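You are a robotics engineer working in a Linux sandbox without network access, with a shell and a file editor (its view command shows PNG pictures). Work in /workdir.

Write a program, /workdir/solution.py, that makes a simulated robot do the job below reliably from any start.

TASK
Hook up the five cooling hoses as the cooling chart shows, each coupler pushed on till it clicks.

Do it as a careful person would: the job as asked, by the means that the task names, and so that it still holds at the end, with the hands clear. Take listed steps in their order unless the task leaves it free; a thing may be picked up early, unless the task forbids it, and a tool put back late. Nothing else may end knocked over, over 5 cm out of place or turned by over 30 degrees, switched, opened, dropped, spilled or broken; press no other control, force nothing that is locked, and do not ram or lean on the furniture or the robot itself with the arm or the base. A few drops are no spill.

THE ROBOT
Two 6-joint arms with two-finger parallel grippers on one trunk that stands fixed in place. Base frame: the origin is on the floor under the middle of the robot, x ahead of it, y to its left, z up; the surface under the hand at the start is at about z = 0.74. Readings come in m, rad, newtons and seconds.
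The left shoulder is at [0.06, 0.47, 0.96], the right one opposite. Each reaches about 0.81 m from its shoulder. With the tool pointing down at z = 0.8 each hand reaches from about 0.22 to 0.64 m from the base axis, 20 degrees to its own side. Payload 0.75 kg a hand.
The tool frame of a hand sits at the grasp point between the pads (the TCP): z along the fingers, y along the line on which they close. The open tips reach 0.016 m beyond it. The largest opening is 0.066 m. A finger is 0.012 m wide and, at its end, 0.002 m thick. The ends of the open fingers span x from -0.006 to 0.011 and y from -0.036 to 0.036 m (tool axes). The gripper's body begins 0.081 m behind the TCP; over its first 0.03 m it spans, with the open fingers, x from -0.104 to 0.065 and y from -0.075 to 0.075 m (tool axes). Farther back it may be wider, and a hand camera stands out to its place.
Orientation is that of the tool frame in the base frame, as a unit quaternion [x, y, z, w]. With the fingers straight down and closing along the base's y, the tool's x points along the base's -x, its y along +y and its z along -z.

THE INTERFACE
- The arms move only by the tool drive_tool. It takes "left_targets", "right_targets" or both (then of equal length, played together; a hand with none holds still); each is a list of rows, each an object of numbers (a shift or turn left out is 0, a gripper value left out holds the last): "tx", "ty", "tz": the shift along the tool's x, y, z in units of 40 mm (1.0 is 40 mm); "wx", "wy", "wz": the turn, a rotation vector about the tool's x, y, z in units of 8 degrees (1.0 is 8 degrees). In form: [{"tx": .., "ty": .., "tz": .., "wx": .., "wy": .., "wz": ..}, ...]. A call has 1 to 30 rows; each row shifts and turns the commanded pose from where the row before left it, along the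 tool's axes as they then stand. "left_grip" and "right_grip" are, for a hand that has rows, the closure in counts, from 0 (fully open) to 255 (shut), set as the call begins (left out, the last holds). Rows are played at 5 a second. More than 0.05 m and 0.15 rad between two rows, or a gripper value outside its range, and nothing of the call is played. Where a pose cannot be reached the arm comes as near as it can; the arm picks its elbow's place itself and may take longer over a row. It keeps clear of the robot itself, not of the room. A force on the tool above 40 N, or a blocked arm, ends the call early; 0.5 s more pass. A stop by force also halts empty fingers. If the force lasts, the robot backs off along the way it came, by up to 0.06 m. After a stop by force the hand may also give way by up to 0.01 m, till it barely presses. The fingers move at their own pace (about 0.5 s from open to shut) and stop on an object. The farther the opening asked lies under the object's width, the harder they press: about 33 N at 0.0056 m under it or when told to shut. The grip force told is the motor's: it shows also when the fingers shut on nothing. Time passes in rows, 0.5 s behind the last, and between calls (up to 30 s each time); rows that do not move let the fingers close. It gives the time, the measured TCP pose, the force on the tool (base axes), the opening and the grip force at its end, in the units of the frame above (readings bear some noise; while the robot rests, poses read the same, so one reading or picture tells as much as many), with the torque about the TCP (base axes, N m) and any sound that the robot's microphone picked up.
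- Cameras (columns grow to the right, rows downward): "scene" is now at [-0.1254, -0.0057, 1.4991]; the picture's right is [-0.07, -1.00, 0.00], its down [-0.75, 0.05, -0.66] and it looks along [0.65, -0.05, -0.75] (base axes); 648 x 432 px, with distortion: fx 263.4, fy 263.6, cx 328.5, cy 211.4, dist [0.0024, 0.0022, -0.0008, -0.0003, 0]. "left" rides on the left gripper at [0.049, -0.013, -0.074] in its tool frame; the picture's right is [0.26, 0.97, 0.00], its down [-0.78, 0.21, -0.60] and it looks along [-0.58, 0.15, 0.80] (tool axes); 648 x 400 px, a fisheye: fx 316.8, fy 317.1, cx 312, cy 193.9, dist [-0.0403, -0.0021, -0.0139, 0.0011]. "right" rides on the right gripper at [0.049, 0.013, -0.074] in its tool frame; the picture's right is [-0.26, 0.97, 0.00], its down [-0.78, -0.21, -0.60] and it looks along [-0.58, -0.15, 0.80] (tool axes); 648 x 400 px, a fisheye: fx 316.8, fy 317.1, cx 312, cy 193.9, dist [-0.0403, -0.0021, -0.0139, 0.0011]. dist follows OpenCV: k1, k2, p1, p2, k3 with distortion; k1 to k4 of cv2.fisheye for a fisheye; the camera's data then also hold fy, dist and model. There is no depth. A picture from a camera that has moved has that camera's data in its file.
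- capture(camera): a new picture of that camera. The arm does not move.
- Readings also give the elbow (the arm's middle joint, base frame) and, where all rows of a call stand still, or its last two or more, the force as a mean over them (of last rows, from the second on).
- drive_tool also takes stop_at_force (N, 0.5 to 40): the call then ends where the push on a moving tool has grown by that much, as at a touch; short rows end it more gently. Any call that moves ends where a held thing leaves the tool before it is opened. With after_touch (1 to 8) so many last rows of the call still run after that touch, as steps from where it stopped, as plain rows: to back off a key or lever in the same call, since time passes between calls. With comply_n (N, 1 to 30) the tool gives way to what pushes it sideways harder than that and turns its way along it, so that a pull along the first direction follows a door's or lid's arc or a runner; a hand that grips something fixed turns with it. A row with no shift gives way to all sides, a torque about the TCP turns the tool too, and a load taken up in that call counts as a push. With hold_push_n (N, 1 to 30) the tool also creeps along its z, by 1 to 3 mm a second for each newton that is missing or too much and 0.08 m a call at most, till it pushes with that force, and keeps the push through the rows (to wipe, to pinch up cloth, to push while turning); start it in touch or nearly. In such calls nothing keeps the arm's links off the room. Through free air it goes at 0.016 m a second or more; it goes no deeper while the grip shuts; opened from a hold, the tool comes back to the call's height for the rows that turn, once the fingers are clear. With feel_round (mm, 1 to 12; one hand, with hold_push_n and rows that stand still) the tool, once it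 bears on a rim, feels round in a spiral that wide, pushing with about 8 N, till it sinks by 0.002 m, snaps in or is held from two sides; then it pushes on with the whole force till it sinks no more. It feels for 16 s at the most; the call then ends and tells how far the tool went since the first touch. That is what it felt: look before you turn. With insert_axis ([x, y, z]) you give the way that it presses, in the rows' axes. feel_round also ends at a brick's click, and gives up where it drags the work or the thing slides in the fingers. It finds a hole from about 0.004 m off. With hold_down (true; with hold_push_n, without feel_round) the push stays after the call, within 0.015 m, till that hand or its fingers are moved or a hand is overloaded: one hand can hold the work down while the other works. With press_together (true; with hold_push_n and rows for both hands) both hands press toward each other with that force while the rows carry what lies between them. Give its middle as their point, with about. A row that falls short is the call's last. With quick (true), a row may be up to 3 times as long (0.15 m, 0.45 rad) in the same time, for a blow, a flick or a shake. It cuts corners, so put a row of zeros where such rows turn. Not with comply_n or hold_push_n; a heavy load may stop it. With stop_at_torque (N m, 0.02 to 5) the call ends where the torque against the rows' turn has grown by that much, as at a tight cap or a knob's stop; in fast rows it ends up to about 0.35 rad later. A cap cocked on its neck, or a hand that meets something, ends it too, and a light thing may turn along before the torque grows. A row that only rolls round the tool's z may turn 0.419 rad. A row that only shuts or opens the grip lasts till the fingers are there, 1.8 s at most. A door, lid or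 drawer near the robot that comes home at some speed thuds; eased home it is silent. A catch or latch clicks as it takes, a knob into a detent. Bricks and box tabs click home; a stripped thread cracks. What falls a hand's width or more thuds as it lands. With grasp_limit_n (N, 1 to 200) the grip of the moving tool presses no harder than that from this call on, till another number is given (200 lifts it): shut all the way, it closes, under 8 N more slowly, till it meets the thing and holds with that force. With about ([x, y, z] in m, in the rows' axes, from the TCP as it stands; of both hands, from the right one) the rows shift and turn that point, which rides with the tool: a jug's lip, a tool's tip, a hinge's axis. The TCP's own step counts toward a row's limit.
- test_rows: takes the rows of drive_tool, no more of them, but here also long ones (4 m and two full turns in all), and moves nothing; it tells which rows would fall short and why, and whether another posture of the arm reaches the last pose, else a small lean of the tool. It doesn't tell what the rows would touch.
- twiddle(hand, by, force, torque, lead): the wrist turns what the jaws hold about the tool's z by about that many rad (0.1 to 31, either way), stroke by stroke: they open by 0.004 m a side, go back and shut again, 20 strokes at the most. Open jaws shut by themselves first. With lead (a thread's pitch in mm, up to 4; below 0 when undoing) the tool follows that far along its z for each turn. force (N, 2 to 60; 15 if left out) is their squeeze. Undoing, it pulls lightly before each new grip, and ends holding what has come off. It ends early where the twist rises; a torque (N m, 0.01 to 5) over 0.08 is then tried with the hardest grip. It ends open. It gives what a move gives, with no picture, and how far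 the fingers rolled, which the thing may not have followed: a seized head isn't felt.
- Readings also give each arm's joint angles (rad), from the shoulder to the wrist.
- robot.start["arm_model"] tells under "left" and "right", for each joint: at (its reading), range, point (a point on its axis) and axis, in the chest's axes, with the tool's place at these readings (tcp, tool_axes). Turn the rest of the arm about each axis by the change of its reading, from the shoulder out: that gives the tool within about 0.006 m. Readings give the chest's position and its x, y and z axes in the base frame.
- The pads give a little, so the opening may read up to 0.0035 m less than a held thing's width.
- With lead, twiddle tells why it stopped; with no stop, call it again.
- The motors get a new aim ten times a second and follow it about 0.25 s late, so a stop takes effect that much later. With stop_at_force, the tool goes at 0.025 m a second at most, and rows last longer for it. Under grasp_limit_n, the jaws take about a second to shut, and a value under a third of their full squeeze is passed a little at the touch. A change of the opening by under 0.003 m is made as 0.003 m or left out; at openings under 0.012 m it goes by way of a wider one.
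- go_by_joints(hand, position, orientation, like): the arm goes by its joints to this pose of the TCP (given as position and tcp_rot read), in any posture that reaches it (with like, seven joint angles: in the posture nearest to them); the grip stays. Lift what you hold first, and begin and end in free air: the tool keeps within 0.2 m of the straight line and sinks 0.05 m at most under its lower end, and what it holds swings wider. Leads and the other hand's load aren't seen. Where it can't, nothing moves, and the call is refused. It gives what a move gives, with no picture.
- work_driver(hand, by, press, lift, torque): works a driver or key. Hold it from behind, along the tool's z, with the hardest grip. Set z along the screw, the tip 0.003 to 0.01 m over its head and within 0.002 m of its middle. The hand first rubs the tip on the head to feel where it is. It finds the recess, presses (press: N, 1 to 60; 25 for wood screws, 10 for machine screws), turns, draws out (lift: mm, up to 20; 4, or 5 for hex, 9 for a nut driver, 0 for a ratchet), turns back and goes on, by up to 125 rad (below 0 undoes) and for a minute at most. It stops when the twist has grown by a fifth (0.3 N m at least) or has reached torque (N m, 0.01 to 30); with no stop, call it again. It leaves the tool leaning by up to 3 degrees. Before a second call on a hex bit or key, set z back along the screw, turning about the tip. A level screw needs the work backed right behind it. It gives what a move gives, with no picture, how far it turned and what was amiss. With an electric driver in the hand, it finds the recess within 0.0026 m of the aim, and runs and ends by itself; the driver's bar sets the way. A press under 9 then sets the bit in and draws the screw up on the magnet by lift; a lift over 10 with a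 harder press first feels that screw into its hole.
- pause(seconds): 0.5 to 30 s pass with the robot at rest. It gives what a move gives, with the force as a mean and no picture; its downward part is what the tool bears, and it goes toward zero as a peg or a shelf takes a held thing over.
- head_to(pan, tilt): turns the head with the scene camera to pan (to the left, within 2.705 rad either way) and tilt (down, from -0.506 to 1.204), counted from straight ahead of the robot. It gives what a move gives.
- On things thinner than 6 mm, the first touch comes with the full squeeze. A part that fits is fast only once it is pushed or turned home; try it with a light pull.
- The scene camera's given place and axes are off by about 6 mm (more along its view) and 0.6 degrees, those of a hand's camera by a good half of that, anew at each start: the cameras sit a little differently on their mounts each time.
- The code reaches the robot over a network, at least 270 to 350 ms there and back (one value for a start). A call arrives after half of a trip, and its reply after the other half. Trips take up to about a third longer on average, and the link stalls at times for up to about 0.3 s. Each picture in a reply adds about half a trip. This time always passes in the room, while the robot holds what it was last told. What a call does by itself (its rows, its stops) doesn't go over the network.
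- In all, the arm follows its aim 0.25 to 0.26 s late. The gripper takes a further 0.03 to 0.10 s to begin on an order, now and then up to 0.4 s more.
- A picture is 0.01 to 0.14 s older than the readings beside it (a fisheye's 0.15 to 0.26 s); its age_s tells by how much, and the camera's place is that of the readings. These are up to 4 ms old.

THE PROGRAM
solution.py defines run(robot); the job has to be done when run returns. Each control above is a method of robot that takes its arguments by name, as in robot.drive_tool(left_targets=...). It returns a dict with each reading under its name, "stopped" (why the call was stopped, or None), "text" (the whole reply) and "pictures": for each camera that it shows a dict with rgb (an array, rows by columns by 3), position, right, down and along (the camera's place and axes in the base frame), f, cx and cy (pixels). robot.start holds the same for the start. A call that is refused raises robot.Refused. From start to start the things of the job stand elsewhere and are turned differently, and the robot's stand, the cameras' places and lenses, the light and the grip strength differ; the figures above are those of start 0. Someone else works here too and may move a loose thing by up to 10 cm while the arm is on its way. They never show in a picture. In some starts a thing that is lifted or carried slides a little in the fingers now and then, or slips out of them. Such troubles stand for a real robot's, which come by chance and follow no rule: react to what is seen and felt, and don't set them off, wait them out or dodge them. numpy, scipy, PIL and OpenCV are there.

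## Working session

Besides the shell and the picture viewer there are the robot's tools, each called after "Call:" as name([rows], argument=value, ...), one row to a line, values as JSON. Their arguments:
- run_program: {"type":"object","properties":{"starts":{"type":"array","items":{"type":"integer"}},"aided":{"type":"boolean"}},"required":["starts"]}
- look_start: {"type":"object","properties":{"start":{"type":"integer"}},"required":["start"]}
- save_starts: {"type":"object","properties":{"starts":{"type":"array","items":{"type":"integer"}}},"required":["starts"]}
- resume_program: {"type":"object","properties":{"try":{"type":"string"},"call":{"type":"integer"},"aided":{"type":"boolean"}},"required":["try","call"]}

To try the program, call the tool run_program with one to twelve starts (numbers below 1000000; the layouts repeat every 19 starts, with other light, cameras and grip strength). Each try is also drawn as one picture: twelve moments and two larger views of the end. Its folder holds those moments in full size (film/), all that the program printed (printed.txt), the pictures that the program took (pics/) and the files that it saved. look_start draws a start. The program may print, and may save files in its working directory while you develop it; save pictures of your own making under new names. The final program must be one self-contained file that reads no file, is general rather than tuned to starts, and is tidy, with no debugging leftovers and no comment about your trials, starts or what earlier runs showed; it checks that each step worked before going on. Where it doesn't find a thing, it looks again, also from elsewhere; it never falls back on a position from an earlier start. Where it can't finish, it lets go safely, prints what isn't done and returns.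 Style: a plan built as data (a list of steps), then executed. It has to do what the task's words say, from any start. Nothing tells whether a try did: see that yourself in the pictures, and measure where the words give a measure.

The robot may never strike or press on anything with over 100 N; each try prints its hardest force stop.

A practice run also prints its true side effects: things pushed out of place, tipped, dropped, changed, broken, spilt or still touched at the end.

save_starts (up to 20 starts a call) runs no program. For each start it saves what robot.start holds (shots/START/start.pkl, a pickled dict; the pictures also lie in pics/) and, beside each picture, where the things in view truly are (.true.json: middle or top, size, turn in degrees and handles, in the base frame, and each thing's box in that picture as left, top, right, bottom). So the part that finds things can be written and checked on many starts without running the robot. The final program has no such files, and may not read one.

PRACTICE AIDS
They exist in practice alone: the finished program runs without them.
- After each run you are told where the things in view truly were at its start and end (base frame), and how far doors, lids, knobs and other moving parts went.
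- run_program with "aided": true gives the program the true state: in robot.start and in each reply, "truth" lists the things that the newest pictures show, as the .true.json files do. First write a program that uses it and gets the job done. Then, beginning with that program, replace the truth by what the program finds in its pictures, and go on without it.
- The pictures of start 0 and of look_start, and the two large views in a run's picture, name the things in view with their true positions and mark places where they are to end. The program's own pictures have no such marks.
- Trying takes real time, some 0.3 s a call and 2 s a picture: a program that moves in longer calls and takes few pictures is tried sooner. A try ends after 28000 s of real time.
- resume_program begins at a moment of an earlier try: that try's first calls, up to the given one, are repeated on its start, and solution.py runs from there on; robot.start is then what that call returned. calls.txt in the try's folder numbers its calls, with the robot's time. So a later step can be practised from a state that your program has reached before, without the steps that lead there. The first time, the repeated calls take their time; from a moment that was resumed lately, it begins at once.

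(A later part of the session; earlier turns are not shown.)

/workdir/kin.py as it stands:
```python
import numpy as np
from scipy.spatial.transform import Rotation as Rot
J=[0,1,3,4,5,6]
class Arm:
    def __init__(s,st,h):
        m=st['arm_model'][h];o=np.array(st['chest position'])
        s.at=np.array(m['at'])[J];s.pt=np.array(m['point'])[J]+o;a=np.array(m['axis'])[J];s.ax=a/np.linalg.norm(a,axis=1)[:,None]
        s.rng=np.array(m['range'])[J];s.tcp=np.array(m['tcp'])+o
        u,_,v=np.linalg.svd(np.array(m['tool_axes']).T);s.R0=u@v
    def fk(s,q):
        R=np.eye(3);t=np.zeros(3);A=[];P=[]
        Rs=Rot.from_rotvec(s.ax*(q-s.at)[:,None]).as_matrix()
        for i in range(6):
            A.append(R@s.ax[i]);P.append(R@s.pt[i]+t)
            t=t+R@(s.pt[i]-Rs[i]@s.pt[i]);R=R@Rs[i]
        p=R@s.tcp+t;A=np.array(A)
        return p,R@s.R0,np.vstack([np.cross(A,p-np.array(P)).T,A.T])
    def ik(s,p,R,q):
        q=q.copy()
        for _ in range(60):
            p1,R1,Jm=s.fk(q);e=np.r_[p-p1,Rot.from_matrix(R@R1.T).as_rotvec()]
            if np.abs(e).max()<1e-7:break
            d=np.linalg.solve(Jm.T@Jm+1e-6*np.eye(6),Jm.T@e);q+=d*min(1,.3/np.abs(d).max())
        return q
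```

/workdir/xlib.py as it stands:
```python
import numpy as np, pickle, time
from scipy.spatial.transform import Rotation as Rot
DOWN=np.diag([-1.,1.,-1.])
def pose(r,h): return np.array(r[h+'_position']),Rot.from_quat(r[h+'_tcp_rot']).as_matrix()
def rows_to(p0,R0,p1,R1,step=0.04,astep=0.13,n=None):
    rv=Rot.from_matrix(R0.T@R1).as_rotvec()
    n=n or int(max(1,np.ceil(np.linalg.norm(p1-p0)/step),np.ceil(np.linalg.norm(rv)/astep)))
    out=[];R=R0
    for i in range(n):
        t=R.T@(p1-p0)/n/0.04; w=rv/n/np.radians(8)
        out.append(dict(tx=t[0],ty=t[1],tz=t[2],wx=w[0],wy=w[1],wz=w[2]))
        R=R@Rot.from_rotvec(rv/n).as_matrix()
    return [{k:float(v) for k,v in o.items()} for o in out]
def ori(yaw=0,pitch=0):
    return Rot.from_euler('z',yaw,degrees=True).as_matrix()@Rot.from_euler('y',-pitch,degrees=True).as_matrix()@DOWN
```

Call:
resume_program(try="runs/009_start14", call=41, aided=true)

```text
start 14: the program ran to its end; ended at 66 s after 20 calls; force stops 1, the hardest at 40 N; side effects: none; picture: runs/011_start14/film.png
truly, at the start (base frame, m): blue hose middle [0.373, 0.421, 0.746]; blue hose coupler middle [0.5, 0.418, 0.75], turned -117.0 degrees; blue hose coupler middle [0.451, 0.322, 0.75], turned -117.0 degrees; blue hose middle [0.356, 0.048, 0.746]; blue hose coupler middle [0.469, 0.105, 0.75], turned -89.0 degrees; blue hose coupler middle [0.472, -0.003, 0.75], turned -89.0 degrees; black hose middle [0.367, -0.308, 0.746]; black hose coupler middle [0.468, -0.233, 0.75], turned -79.0 degrees; black hose coupler middle [0.489, -0.339, 0.75], turned -79.0 degrees; red hose middle [0.332, 0.205, 0.746]; red hose coupler middle [0.44, 0.27, 0.75], turned -84.0 degrees; red hose coupler middle [0.451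, 0.163, 0.75], turned -84.0 degrees; red hose middle [0.365, -0.113, 0.746]; red hose coupler middle [0.485, -0.075, 0.75], turned -98.0 degrees; red hose coupler middle [0.471, -0.182, 0.75], turned -98.0 degrees
truly, at the end (base frame, m): blue hose middle [0.373, 0.421, 0.746]; blue hose coupler middle [0.5, 0.418, 0.75], turned -117.0 degrees; blue hose coupler middle [0.451, 0.322, 0.75], turned -117.0 degrees; blue hose middle [0.356, 0.048, 0.746]; blue hose coupler middle [0.469, 0.105, 0.75], turned -89.0 degrees; blue hose coupler middle [0.472, -0.003, 0.75], turned -89.0 degrees; black hose middle [0.367, -0.308, 0.746]; black hose coupler middle [0.468, -0.233, 0.75], turned -79.0 degrees; black hose coupler middle [0.489, -0.339, 0.75], turned -79.0 degrees; red hose middle [0.332, 0.205, 0.746]; red hose coupler middle [0.44, 0.27, 0.75], turned -84.0 degrees; red hose coupler middle [0.451, 0.163, 0.75], turned -84.0 degrees; red hose middle [0.395, -0.14, 0.757]; red hose coupler middle [0.487, -0.075, 0.75], turned -88.0 degrees; red hose coupler middle [0.526, -0.175, 0.785], turned -90.0 degrees; cooling chart middle [0.853, -0.023, 0.873], turned -94.0 degrees
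.  790.] pos [ 514.3 -182.7  791.7] [ 0.1 -0.   0.2] [-10.6, -7.0, 3.2] 0.0204  {} [([0.516, -0.175, 0.785], -90.0, 91)]
2 cmd [ 524. -187.  792.] pos [ 516.  -182.4  791.3] [-0.2  0.2  0.2] [-11.7, -6.4, 4.1] 0.0204  {} [([0.517, -0.174, 0.784], -91.0, 91)]
4 cmd [ 528. -189.  793.] pos [ 518.1 -182.3  791.1] [ 0.  -0.2  0.3] [-12.6, -6.7, 3.8] 0.0204  {} [([0.52, -0.174, 0.784], -91.0, 92)]
6 cmd [ 534. -192.  795.] pos [ 518.7 -182.5  791.4] [0.1 0.1 0.4] [-14.4, -5.8, 4.6] 0.0204  {} [([0.52, -0.174, 0.784], -91.0, 92)]
8 cmd [ 538. -195.  797.] pos [ 519.5 -182.6  791.4] [0.  0.2 0.4] [-17.2, -4.9, 5.0] 0.0204  {} [([0.521, -0.174, 0.784], -91.0, 92)]
10 cmd [ 542. -197.  799.] pos [ 520.2 -182.5  791.2] [0.  0.1 0.3] [-21.2, -7.2, 5.4] 0.0204  {} [([0.521, -0.174, 0.784], -91.0, 92)]
12 cmd [ 547. -200.  801.] pos [ 520.6 -182.4  791.1] [-0.   0.1  0.6] [-25.2, -9.3, 3.9] 0.0204  {} [([0.522, -0.174, 0.784], -91.0, 92)]
14 cmd [ 551. -203.  803.] pos [ 520.9 -182.5  791.1] [0.1 0.1 0.2] [-27.5, -9.4, 3.6] 0.0204  {} [([0.522, -0.174, 0.784], -91.0, 92)]
16 cmd [ 554. -206.  805.] pos [ 521.7 -182.3  791. ] [-0.2 -0.   0.3] [-26.3, -6.0, 4.1] 0.0204  {} [([0.522, -0.174, 0.784], -91.0, 92)]
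18 cmd [ 559. -209.  808.] pos [ 525.9 -182.7  792.3] [-0.2 -0.3  1. ] [-25.3, -6.9, -0.4] 0.0204  {'heard': 'snap'} [([0.526, -0.175, 0.785], -91.0, 89)]
20 cmd [ 566. -212.  810.] pos [ 527.6 -182.6  791.9] [-0.5 -0.1  0.9] [-33.4, -9.5, 3.3] 0.0204  {} [([0.526, -0.175, 0.785], -90.0, 90)]
22 cmd [ 571. -215.  812.] pos [ 528.7 -182.8  792.1] [-0.3 -0.1  0.8] [-34.1, -8.5, 4.1] 0.0204  {} [([0.526, -0.175, 0.785], -90.0, 90)]
24 cmd [ 576. -218.  814.] pos [ 529.  -182.7  792.2] [-0.8 -0.2  1.2] [1.4, 1.7, 0.9] 0.0204 stopped in row 3 (right hand): the force on the tool passed its limit at 40 N (the readings are from after the stop); the commanded pose is now the measured one {'stops so far': '1, the hardest at 40 N', 'stopped in row 3 (right hand)': 'the force on the tool passed its limit at 40 N (the readings are from after the stop); the commanded pose is now the measured one'} [([0.526, -0.175, 0.785], -90.0, 90)]
 cmd [ 529. -183.  792.] pos [ 529.1 -181.6  792.3] [-0.6 -0.4  1.2] [1.1, 1.3, -0.4] 0.0344  {'stops so far': '1, the hardest at 40 N'} [([0.526, -0.175, 0.785], -90.0, 90)]
 cmd [ 499. -183.  852.] pos [ 499.8 -183.5  846.6] [ 0.8 -4.  -2.5] [8.6, 5.8, -2.8] 0.0344  {'stops so far': '1, the hardest at 40 N'} [([0.526, -0.175, 0.785], -90.0, 90)]
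```

```bash
cd /workdir
cat > x8.py <<'E'
KP=np.array([78,200,190,40,90,25.])
def run(robot):
    st=robot.start
    A=Arm(st,'right')
    cmd={'right':(np.array([.514,-.1842,.7896]),ori(-4,30))}
    def go(p,R,n=None,**kw):
        h='right';p=np.array(p,float)
        r=robot.drive_tool(right_targets=rows_to(*cmd[h],p,R,n=n),**kw)
        cmd[h]=(p,R)
        if r['stopped']: cmd[h]=pose(r,h);print(r['stopped'])
        return r
    def tr(r): return [(round(t['centre'][0]*1000),round(t['centre'][1]*1000),round(t['centre'][2]*1000),t['yaw'],t['tilt']) for t in r['truth'] if t['name']=='red hose coupler' and t['centre'][1]<-0.12][0]
    R=ori(-4,30)
    for dy,dz in [(0,0),(2,0),(-2,0),(0,2),(0,-2),(3.5,0),(-3.5,0),(0,3.5),(0,-3.5),(5,0),(0,5)]:
        o=np.array([0,dy,dz])/1000
        go(np.array([.48,-.1842,.7896])+o,R,n=3)
        r=go(np.array([.514,-.1842,.7896])+o,R,n=5)
        p0,R0=pose(r,'right');qr=np.array(r['right_joint angles'])[J]
        q0=A.ik(p0,R0,qr);dq=A.ik(*cmd['right'],qr)-q0
        a=np.array([1,0,0.]);out=[tr(r)]
        for F in (0,0,2,4,6,8,0):
            s=pose(r,'right')[0][0]-p0[0]+(.002 if F<3 else .001)
            q=A.ik(p0+a*s,R0,q0);Jm=A.fk(q)[2]
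            w=np.r_[a*F,np.cross([0,0,-.007],a*F)]
            r=go(*A.fk(q+dq+Jm.T@w/KP)[:2],n=2)
            if F in(4,8): out.append(tr(r))
            if F==8: out.append(np.round((pose(r,'right')[0]-p0)*1000,1))
        print(dy,dz,*out,r['right_finger_gap'])
E
cat xlib.py kin.py x8.py > solution.py
```

```text
(no output)
```

Call:
resume_program(try="runs/009_start14", call=41, aided=true)

```text
start 14: the program ran to its end; ended at 175 s after 99 calls; force stops 0; side effects: cw end4b is still touched; picture: runs/012_start14/film.png
truly, at the start (base frame, m): blue hose middle [0.373, 0.421, 0.746]; blue hose coupler middle [0.5, 0.418, 0.75], turned -117.0 degrees; blue hose coupler middle [0.451, 0.322, 0.75], turned -117.0 degrees; blue hose middle [0.356, 0.048, 0.746]; blue hose coupler middle [0.469, 0.105, 0.75], turned -89.0 degrees; blue hose coupler middle [0.472, -0.003, 0.75], turned -89.0 degrees; black hose middle [0.367, -0.308, 0.746]; black hose coupler middle [0.468, -0.233, 0.75], turned -79.0 degrees; black hose coupler middle [0.489, -0.339, 0.75], turned -79.0 degrees; red hose middle [0.332, 0.205, 0.746]; red hose coupler middle [0.44, 0.27, 0.75], turned -84.0 degrees; red hose coupler middle [0.451, 0.163, 0.75], turned -84.0 degrees; red hose middle [0.365, -0.113, 0.746]; red hose coupler middle [0.485, -0.075, 0.75], turned -98.0 degrees; red hose coupler middle [0.471, -0.182, 0.75], turned -98.0 degrees
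truly, at the end (base frame, m): blue hose middle [0.373, 0.421, 0.746]; blue hose coupler middle [0.5, 0.418, 0.75], turned -117.0 degrees; blue hose coupler middle [0.451, 0.322, 0.75], turned -117.0 degrees; blue hose middle [0.356, 0.048, 0.746]; blue hose coupler middle [0.469, 0.105, 0.75], turned -89.0 degrees; blue hose coupler middle [0.472, -0.003, 0.75], turned -89.0 degrees; black hose middle [0.367, -0.308, 0.746]; black hose coupler middle [0.468, -0.233, 0.75], turned -79.0 degrees; black hose coupler middle [0.489, -0.339, 0.75], turned -79.0 degrees; red hose middle [0.332, 0.205, 0.746]; red hose coupler middle [0.44, 0.27, 0.75], turned -84.0 degrees; red hose coupler middle [0.451, 0.163, 0.75], turned -84.0 degrees; red hose middle [0.387, -0.127, 0.756]; red hose coupler middle [0.487, -0.074, 0.75], turned -93.0 degrees; red hose coupler middle [0.512, -0.169, 0.787], turned -92.0 degrees; cooling chart middle [0.853, -0.023, 0.873], turned -94.0 degrees
0 0 (513, -174, 785, -90.0, 90) (517, -174, 784, -91.0, 92) (521, -174, 784, -91.0, 92) [ 8.2 -0.3 -0.7] 0.0204
2 0 (512, -171, 785, -91.0, 93) (513, -170, 783, -91.0, 93) (513, -170, 783, -92.0, 93) [ 0.9  1.3 -2.1] 0.0204
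-2 0 (512, -174, 784, -91.0, 93) (517, -174, 784, -91.0, 93) (519, -174, 784, -91.0, 93) [ 6.9 -0.7 -0.2] 0.0204
0 2 (513, -173, 786, -91.0, 93) (517, -174, 784, -92.0, 93) (519, -174, 784, -91.0, 93) [ 7.3 -2.  -2.2] 0.0204
0 -2 (513, -171, 782, -91.0, 93) (513, -171, 781, -91.0, 93) (513, -170, 781, -92.0, 93) [ 0.4  1.1 -1.6] 0.0204
3.5 0 (512, -169, 785, -92.0, 93) (513, -168, 784, -92.0, 93) (513, -168, 784, -92.0, 93) [ 0.7  1.3 -1.5] 0.0204
-3.5 0 (513, -175, 784, -92.0, 93) (517, -174, 784, -91.0, 93) (520, -174, 784, -91.0, 93) [ 7.3  1.1 -0.3] 0.0204
0 3.5 (512, -172, 788, -92.0, 93) (512, -171, 787, -91.0, 93) (512, -171, 787, -91.0, 93) [ 0.3  1.  -1.6] 0.0204
0 -3.5 (513, -171, 781, -92.0, 93) (513, -170, 780, -92.0, 93) (513, -170, 779, -92.0, 93) [ 0.3  1.  -2.2] 0.0204
5 0 (513, -166, 784, -91.0, 94) (513, -165, 782, -91.0, 93) (513, -164, 782, -92.0, 94) [ 0.6  1.4 -1.3] 0.02
0 5 (512, -171, 788, -92.0, 94) (512, -169, 787, -92.0, 94) (512, -170, 787, -92.0, 93) [ 0.6  1.5 -1.4] 0.02
```

```bash
cd /workdir && ls && cat geo.py kin.py xlib.py x7.py
```

```text
ba1.py
geo.py
kin.py
mont.py
montage.py
pics
runs
shots
solution.py
start0
summ.py
t1.py
t2.py
t3.py
t4.py
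v
x1.py
x2.py
x3.py
x4.py
x5.py
x6.py
x7.py
x8.py
xlib.py
zoom.py
import numpy as np, json, cv2
from scipy.spatial.transform import Rotation as Rot
class Cam:
    def __init__(s,d):
        s.p=np.array(d['position'],float); R=np.array([d['right'],d['down'],d['along']],float).T
        u,_,v=np.linalg.svd(R); s.R=u@v
        s.f=np.array([d['f'],d['fy']]); s.c=np.array([d['cx'],d['cy']]); s.k=np.array(d['dist']); s.fish=d['model']=='fisheye'
    def moved(s,x):
        import copy
        c=copy.copy(s); c.p=s.p+x[:3]; c.R=Rot.from_rotvec(x[3:6]).as_matrix()@s.R; return c
    def proj(s,P):
        q=(np.asarray(P,float)-s.p)@s.R
        k=s.k
        if s.fish:
            r=np.hypot(q[...,0],q[...,1])+1e-12; t=np.arctan2(r,q[...,2]); t2=t*t
            d=t*(1+t2*(k[0]+t2*(k[1]+t2*(k[2]+t2*k[3]))))
            return q[...,:2]*(d/r)[...,None]*s.f+s.c
        x=q[...,0]/q[...,2];y=q[...,1]/q[...,2];r2=x*x+y*y;g=1+r2*(k[0]+r2*(k[1]+r2*k[4]))
        return np.stack([x*g+2*k[2]*x*y+k[3]*(r2+2*x*x),y*g+k[2]*(r2+2*y*y)+2*k[3]*x*y],-1)*s.f+s.c
    def ray(s,uv):
        m=(np.asarray(uv,float)-s.c)/s.f;k=s.k
        if s.fish:
            d=np.linalg.norm(m,axis=-1)+1e-12;t=d.copy()
            for _ in range(8):
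                t2=t*t;t=d/(1+t2*(k[0]+t2*(k[1]+t2*(k[2]+t2*k[3]))))
            v=np.concatenate([m*(np.sin(t)/d)[...,None],np.cos(t)[...,None]],-1)
        else:
            x,y=m[...,0],m[...,1]
            for _ in range(5):
                r2=x*x+y*y;g=1+r2*(k[0]+r2*(k[1]+r2*k[4]))
                x,y=(m[...,0]-2*k[2]*x*y-k[3]*(r2+2*x*x))/g,(m[...,1]-k[2]*(r2+2*y*y)-2*k[3]*x*y)/g
            v=np.stack([x,y,np.ones_like(x)],-1);v/=np.linalg.norm(v,axis=-1,keepdims=True)
        return v@s.R.T
    def onz(s,uv,z):
        v=s.ray(uv);return s.p+v*((z-s.p[2])/v[...,2])[...,None]
def load(f): return Cam(json.load(open(f+'.json'))),cv2.imread(f+'.png')
import numpy as np
from scipy.spatial.transform import Rotation as Rot
J=[0,1,3,4,5,6]
class Arm:
    def __init__(s,st,h):
        m=st['arm_model'][h];o=np.array(st['chest position'])
        s.at=np.array(m['at'])[J];s.pt=np.array(m['point'])[J]+o;a=np.array(m['axis'])[J];s.ax=a/np.linalg.norm(a,axis=1)[:,None]
        s.rng=np.array(m['range'])[J];s.tcp=np.array(m['tcp'])+o
        u,_,v=np.linalg.svd(np.array(m['tool_axes']).T);s.R0=u@v
    def fk(s,q):
        R=np.eye(3);t=np.zeros(3);A=[];P=[]
        Rs=Rot.from_rotvec(s.ax*(q-s.at)[:,None]).as_matrix()
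        for i in range(6):
            A.append(R@s.ax[i]);P.append(R@s.pt[i]+t)
            t=t+R@(s.pt[i]-Rs[i]@s.pt[i]);R=R@Rs[i]
        p=R@s.tcp+t;A=np.array(A)
        return p,R@s.R0,np.vstack([np.cross(A,p-np.array(P)).T,A.T])
    def ik(s,p,R,q):
        q=q.copy()
        for _ in range(60):
            p1,R1,Jm=s.fk(q);e=np.r_[p-p1,Rot.from_matrix(R@R1.T).as_rotvec()]
            if np.abs(e).max()<1e-7:break
            d=np.linalg.solve(Jm.T@Jm+1e-6*np.eye(6),Jm.T@e);q+=d*min(1,.3/np.abs(d).max())
        return q
import numpy as np, pickle, time
from scipy.spatial.transform import Rotation as Rot
DOWN=np.diag([-1.,1.,-1.])
def pose(r,h): return np.array(r[h+'_position']),Rot.from_quat(r[h+'_tcp_rot']).as_matrix()
def rows_to(p0,R0,p1,R1,step=0.04,astep=0.13,n=None):
    rv=Rot.from_matrix(R0.T@R1).as_rotvec()
    n=n or int(max(1,np.ceil(np.linalg.norm(p1-p0)/step),np.ceil(np.linalg.norm(rv)/astep)))
    out=[];R=R0
    for i in range(n):
        t=R.T@(p1-p0)/n/0.04; w=rv/n/np.radians(8)
        out.append(dict(tx=t[0],ty=t[1],tz=t[2],wx=w[0],wy=w[1],wz=w[2]))
        R=R@Rot.from_rotvec(rv/n).as_matrix()
    return [{k:float(v) for k,v in o.items()} for o in out]
def ori(yaw=0,pitch=0):
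    return Rot.from_euler('z',yaw,degrees=True).as_matrix()@Rot.from_euler('y',-pitch,degrees=True).as_matrix()@DOWN
KP=np.array([78,200,190,40,90,25.])
def run(robot):
    log=[]
    st=robot.start
    A=Arm(st,'right')
    cmd={'right':(np.array([.514,-.1842,.7896]),ori(-4,30))}
    def go(h,p,R,tag='',n=None,step=.04,**kw):
        p=np.array(p,float)
        r=robot.drive_tool(**{h+'_targets':rows_to(*cmd[h],p,R,n=n,step=step)},**kw)
        cmd[h]=(p,R)
        if r['stopped']: cmd[h]=pose(r,h)
        pm,Rm=pose(r,h)
        r['cmd']=(p,R); r['tag']=tag
        print(tag,'cmd',np.round(p*1000),'pos',np.round((pm)*1000,1),np.round(np.degrees(Rot.from_matrix(Rm@ori(-4,30).T).as_rotvec()),1),r[h+'_wrist_force'],r[h+'_finger_gap'],r['stopped'] or '',{k:v for k,v in r.items() if k not in st and k not in('cmd','tag') and 'allow' not in k and 'mean' not in k},[(t['centre'],t['yaw'],t['tilt']) for t in r['truth'] if t['name']=='red hose coupler' and t['centre'][1]<-0.12] if 'truth' in r else '')
        log.append(r); return r
    def cap(c):
        r=robot.capture(camera=c); log.append(r)
    p0,R0=pose(st,'right');qr=np.array(st['right_joint angles'])[J]
    q0=A.ik(p0,R0,qr);dq=A.ik(*cmd['right'],qr)-q0
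    a=np.array([1,0,0.]);r=st
    for F in (0,0,2,4,6,8,10,12,14,16,18,20,22,24,12,0):
        s=pose(r,'right')[0][0]-p0[0]+(.002 if F<3 else .001)
        q=A.ik(p0+a*s,R0,q0);Jm=A.fk(q)[2]
        w=np.r_[a*F,np.cross([0,0,-.007],a*F)]
        p,R,_=A.fk(q+dq+Jm.T@w/KP)
        r=go('right',p,R,str(F),n=3)
        if r['stopped']: break
    cap('right')
    go('right',*cmd['right'],right_grip=120);cap('right')
    go('right',cmd['right'][0]+[-.03,0,.06],R);cap('right');cap('scene')
    pickle.dump(log,open('log.pkl','wb'))
```

```bash
cd /workdir && cat mont.py zoom.py t1.py; ls runs; ls runs/004_start0 runs/004_start0/pics; ls shots/0 shots/0/pics; ls v
```

```text
import sys,cv2,numpy as np
def mont(files,out,cols=2,sc=1.4):
    ims=[cv2.imread(f) if isinstance(f,str) else f for f in files]
    H=max(i.shape[0] for i in ims);W=max(i.shape[1] for i in ims)
    ims=[cv2.copyMakeBorder(i,0,H-i.shape[0],0,W-i.shape[1],cv2.BORDER_CONSTANT) for i in ims]
    for i,f in zip(ims,files):
        if isinstance(f,str): cv2.putText(i,f.split('/')[-1][:-4],(5,15),0,0.5,(0,255,255),1)
    while len(ims)%cols: ims.append(ims[0]*0)
    m=np.vstack([np.hstack(ims[k:k+cols]) for k in range(0,len(ims),cols)])
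    cv2.imwrite(out,cv2.resize(m,None,fx=sc,fy=sc,interpolation=cv2.INTER_CUBIC if sc>1 else cv2.INTER_AREA))
if __name__=='__main__':
    mont(sys.argv[4:],sys.argv[1],int(sys.argv[2]),float(sys.argv[3]))
import sys,cv2,numpy as np
def zoom(im,x0,y0,x1,y1,s=4,grid=20,gain=1.0):
    if isinstance(im,str): im=cv2.imread(im)
    c=cv2.resize(im[y0:y1,x0:x1],None,fx=s,fy=s,interpolation=cv2.INTER_CUBIC)
    if gain!=1: c=(255*(c/255.)**(1/gain)).astype(np.uint8)
    if grid:
      for x in range((x0+grid-1)//grid*grid,x1,grid):
        X=int((x-x0+.5)*s); cv2.putText(c,str(x),(X-12,10),0,0.4,(0,255,0),1)
        for y in range((y0+grid-1)//grid*grid,y1,grid):
            Y=int((y-y0+.5)*s); cv2.circle(c,(X,Y),1,(0,255,0),-1)
      for y in range((y0+grid-1)//grid*grid,y1,grid): cv2.putText(c,str(y),(0,int((y-y0+.5)*s)+4),0,0.4,(0,255,0),1)
    return c
if __name__=='__main__':
    a=sys.argv; cv2.imwrite(a[1],zoom(a[2],*map(int,a[3:9]),gain=float(a[9]) if len(a)>9 else 1))
from geo import *
import pickle
from mont import mont
ims=[]
for s in range(10):
    r=pickle.load(open(f'runs/004_start{s}/log.pkl','rb'))[1]
    d=r['pictures']['scene'];c=Cam(d);im=d['rgb'].astype(np.float32)
    # top view at z=0.809
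    X,Y=np.meshgrid(np.arange(.75,.15,-.002),np.arange(.55,-.55,-.002),indexing='ij')
    uv=c.proj(np.stack([X,Y,X*0+.785],-1)).astype(np.float32)
    t=cv2.remap(im,uv[...,0],uv[...,1],cv2.INTER_CUBIC)
    out=[]
    for sc in (t[...,2]-t[...,0],t[...,0]-t[...,1]*1.5):
        m=(sc>35).astype(np.uint8);m=cv2.morphologyEx(m,cv2.MORPH_CLOSE,np.ones((5,5)));m=cv2.morphologyEx(m,cv2.MORPH_OPEN,np.ones((11,11)))
        n,l,st,ce=cv2.connectedComponentsWithStats(m);i=1+np.argmax(st[1:,4]);out.append((.75-ce[i,1]*.002,.55-ce[i,0]*.002))
    o=np.array(out);print(s,o.mean(0).round(3),np.degrees(np.arctan2(o[1,0]-o[0,0],o[0,1]-o[1,1])).round(1),np.linalg.norm(o[0]-o[1]).round(3))
    ims.append(np.clip(t,0,255).astype(np.uint8)[...,::-1].copy())
mont(ims[:9],'v/a.png',3,1.1)
002_start1
003_start14
004_start0
004_start1
004_start2
004_start3
004_start4
004_start5
004_start6
004_start7
004_start8
004_start9
005_start14
006_start14
007_start14
008_start14
009_start14
010_start14
011_start14
012_start14
runs/004_start0:
calls.txt
film
film.png
log.pkl
pics
printed.txt
solution.py

runs/004_start0/pics:
000_left.json
000_left.png
000_right.json
000_right.png
000_scene.json
000_scene.png
004_scene.json
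004_scene.png
shots/0:
pics
start.pkl

shots/0/pics:
000_left.json
000_left.png
000_left.true.json
000_right.json
000_right.png
000_right.true.json
000_scene.json
000_scene.png
000_scene.true.json
a.png
b.png
m0.png
m1.png
m2.png
m3.png
m4.png
```

```bash
cd /workdir && python mont.py v/a.png 2 1.3 runs/004_start0/pics/004_scene.png runs/004_start1/pics/004_scene.png runs/004_start2/pics/004_scene.png runs/004_start3/pics/004_scene.png; cat runs/004_start0/solution.py | tail -20; cat shots/0/pics/000_scene.true.json | head -c 2500; ls runs/009_start14/pics runs/007_start14/pics runs/005_start14/pics | tr '\n' ' '
```

```text
def pose(r,h): return np.array(r[h+'_position']),Rot.from_quat(r[h+'_tcp_rot']).as_matrix()
def rows_to(p0,R0,p1,R1,step=0.04,astep=0.13,n=None):
    rv=Rot.from_matrix(R0.T@R1).as_rotvec()
    n=n or int(max(1,np.ceil(np.linalg.norm(p1-p0)/step),np.ceil(np.linalg.norm(rv)/astep)))
    out=[];R=R0
    for i in range(n):
        t=R.T@(p1-p0)/n/0.04; w=rv/n/np.radians(8)
        out.append(dict(tx=t[0],ty=t[1],tz=t[2],wx=w[0],wy=w[1],wz=w[2]))
        R=R@Rot.from_rotvec(rv/n).as_matrix()
    return [{k:float(v) for k,v in o.items()} for o in out]
def ori(yaw=0,pitch=0):
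    return Rot.from_euler('z',yaw,degrees=True).as_matrix()@Rot.from_euler('y',-pitch,degrees=True).as_matrix()@DOWN
def run(robot):
    st=robot.start
    a=rows_to(*pose(st,'left'),np.array([0.3,0.5,1.05]),ori(),n=14)
    b=rows_to(*pose(st,'right'),np.array([0.3,-0.5,1.05]),ori(),n=14)
    robot.drive_tool(left_targets=a,right_targets=b)
    robot.head_to(pan=0,tilt=0.9)
    r=robot.capture(camera='scene')
    pickle.dump([st,r],open('log.pkl','wb'))
{"time_s": 0.0, "things": [{"name": "blue hose", "centre": [0.302, 0.373, 0.746], "corners": [[0.23, 0.384, 0.744], [0.256, 0.318, 0.744], [0.41, 0.357, 0.75], [0.371, 0.458, 0.75]], "top_z": 0.75, "box": [179, 243, 222, 297]}, {"name": "blue hose coupler", "centre": [0.389, 0.465, 0.75], "size": [0.022, 0.019, 0.044], "yaw": -69.0, "tilt": 90, "foot_top_z": [0.74, 0.759], "box": [176, 243, 183, 256]}, {"name": "blue hose coupler", "centre": [0.428, 0.364, 0.75], "size": [0.022, 0.019, 0.044], "yaw": -69.0, "tilt": 90, "foot_top_z": [0.74, 0.759], "box": [209, 233, 216, 245]}, {"name": "blue hose", "centre": [0.334, 0.041, 0.746], "corners": [[0.263, 0.047, 0.744], [0.302, -0.021, 0.744], [0.452, 0.035, 0.75], [0.378, 0.142, 0.75]], "top_z": 0.75, "box": [275, 228, 327, 279]}, {"name": "blue hose coupler", "centre": [0.395, 0.153, 0.75], "size": [0.022, 0.019, 0.044], "yaw": -58.0, "tilt": 90, "foot_top_z": [0.74, 0.759], "box": [268, 237, 278, 249]}, {"name": "blue hose coupler", "centre": [0.47, 0.043, 0.75], "size": [0.022, 0.019, 0.044], "yaw": -66.0, "tilt": 90, "foot_top_z": [0.74, 0.759], "box": [300, 219, 309, 229]}, {"name": "black hose", "centre": [0.383, -0.28, 0.746], "corners": [[0.315, -0.273, 0.744], [0.347, -0.343, 0.744], [0.492, -0.278, 0.75], [0.436, -0.185, 0.75]], "top_z": 0.75, "box": [368, 215, 420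, 259]}, {"name": "black hose coupler", "centre": [0.453, -0.175, 0.75], "size": [0.022, 0.019, 0.044], "yaw": -59.0, "tilt": 90, "foot_top_z": [0.74, 0.759], "box": [360, 220, 370, 229]}, {"name": "black hose coupler", "centre": [0.509, -0.268, 0.75], "size": [0.022, 0.019, 0.044], "yaw": -59.0, "tilt": 90, "foot_top_z": [0.74, 0.759], "box": [381, 206, 392, 216]}, {"name": "red hose", "centre": [0.313, 0.184, 0.746], "corners": [[0.242, 0.173, 0.744], [0.296, 0.117, 0.744], [0.421, 0.2, 0.75], [0.354, 0.285, 0.75]], "top_z": 0.75, "box": [231, 238, 283, 288]}, {"name": "red hose coupler", "centre": [0.37, 0.297, 0.75], "size": [0.022, 0.019, 0.044], "yaw": -53.0, "tilt": 90, "foot_top_z": [0.74, 0.759], "box": [224, 246, 234, 256]}, {"name": "red hose coupler", "centre": [0.437, 0.212, 0.75], "size": [0.022, 0.019, 0.044], "yaw": -54.0, "tilt": 90, "foot_top_z": [0.74, 0.759], "box": [251, 229, 262, 240]}, {"name": "red hose", "centre": [0.296, -0.068, 0.751], "corners": [[0.231, -0.067, 0.744], [0.256, -0.127, 0.75], [0.374, -0.046, 0.749], [0.359, -0.003, 0.753]], "top_z": 0.76, "box": [319, 245, 361, 288]}, {"name": "red hose coupler",runs/005_start14/pics: 000_left.json 000_left.png 000_right.json 000_right.png 000_scene.json 000_scene.png 007_right.json 007_right.png 009_right.json 009_right.png 012_right.json 012_right.png 014_right.json 014_right.png 016_right.json 016_right.png 018_right.json 018_right.png 021_right.json 021_right.png 023_right.json 023_right.png 025_right.json 025_right.png 028_right.json 028_right.png 030_right.json 030_right.png 032_right.json 032_right.png 034_right.json 034_right.png 037_right.json 037_right.png 039_right.json 039_right.png 041_right.json 041_right.png 044_right.json 044_right.png 046_right.json 046_right.png 048_right.json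 048_right.png 050_right.json 050_right.png 053_right.json 053_right.png 055_right.json 055_right.png 057_right.json 057_right.png 060_right.json 060_right.png 062_right.json 062_right.png 064_right.json 064_right.png 066_right.json 066_right.png 069_right.json 069_right.png 071_right.json 071_right.png 073_right.json 073_right.png 076_right.json 076_right.png 078_right.json 078_right.png 080_right.json 080_right.png 082_right.json 082_right.png 085_right.json 085_right.png 087_right.json 087_right.png 089_right.json 089_right.png 092_right.json 092_right.png 094_right.json 094_right.png 096_right.json 096_right.png 098_right.json 098_right.png 101_right.json 101_right.png 103_right.json 103_right.png 105_right.json 105_right.png 107_right.json 107_right.png 110_right.json 110_right.png 112_right.json 112_right.png 114_right.json 114_right.png 117_right.json 117_right.png 119_right.json 119_right.png 121_right.json 121_right.png 123_right.json 123_right.png 126_right.json 126_right.png 128_right.json 128_right.png 130_right.json 130_right.png 133_right.json 133_right.png 135_right.json 135_right.png 137_right.json 137_right.png 139_right.json 139_right.png 142_right.json 142_right.png 144_right.json 144_right.png  runs/007_start14/pics: 000_left.json 000_left.png 000_right.json 000_right.png 000_scene.json 000_scene.png 005_right.json 005_right.png 007_right.json 007_right.png 009_right.json 009_right.png 011_right.json 011_right.png 014_right.json 014_right.png 016_right.json 016_right.png 018_right.json 018_right.png 020_scene.json 020_scene.png 022_right.json 022_right.png  runs/009_start14/pics: 035_right.json 035_right.png 038_right.json 038_right.png 040_right.json 040_right.png 043_right.json 043_right.png 046_right.json 046_right.png 048_right.json 048_right.png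 052_right.json 052_right.png 055_right.json 055_right.png 059_right.json 059_right.png 062_right.json 062_right.png 066_right.json 066_right.png 069_right.json 069_right.png 071_right.json 071_right.png 074_right.json 074_right.png 075_scene.json 075_scene.png [ WARN:0@0.015] global loadsave.cpp:275 findDecoder imread_('runs/004_start1/pics/004_scene.png'): can't open/read file: check file path/integrity
[ WARN:0@0.015] global loadsave.cpp:275 findDecoder imread_('runs/004_start2/pics/004_scene.png'): can't open/read file: check file path/integrity
[ WARN:0@0.015] global loadsave.cpp:275 findDecoder imread_('runs/004_start3/pics/004_scene.png'): can't open/read file: check file path/integrity
Traceback (most recent call last):
  File "/workdir/mont.py", line 12, in <module>
    mont(sys.argv[4:],sys.argv[1],int(sys.argv[2]),float(sys.argv[3]))
    ~~~~^^^^^^^^^^^^^^^^^^^^^^^^^^^^^^^^^^^^^^^^^^^^^^^^^^^^^^^^^^^^^^
  File "/workdir/mont.py", line 4, in mont
    H=max(i.shape[0] for i in ims);W=max(i.shape[1] for i in ims)
  File "/workdir/mont.py", line 4, in <genexpr>
    H=max(i.shape[0] for i in ims);W=max(i.shape[1] for i in ims)
          ^^^^^^^
AttributeError: 'NoneType' object has no attribute 'shape'
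```

View /workdir/v/a.png

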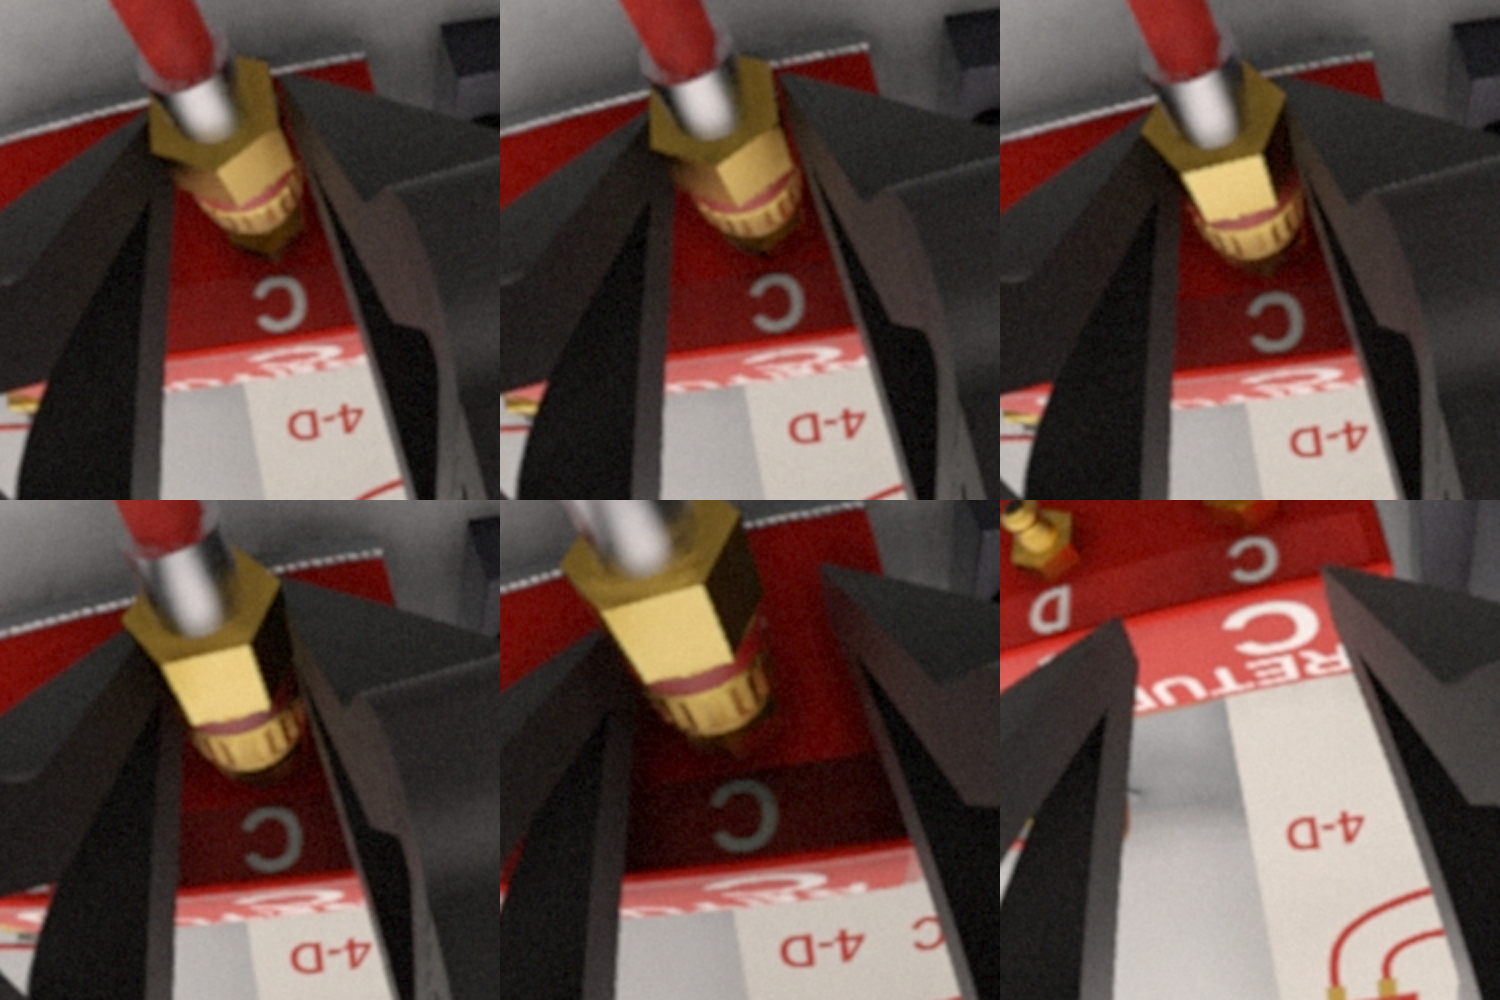

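```bash
cd /workdir && ls runs/004_start1/pics; python mont.py v/a.png 2 1.4 runs/004_start{0,1,2,3}/pics/00[1-9]_scene.png; python mont.py v/b.png 2 1.3 runs/009_start14/pics/0{35,40,46,52}_right.png runs/007_start14/pics/0{05,09}_right.png
```

```text
000_left.json
000_left.png
000_right.json
000_right.png
000_scene.json
000_scene.png
003_scene.json
003_scene.png
```

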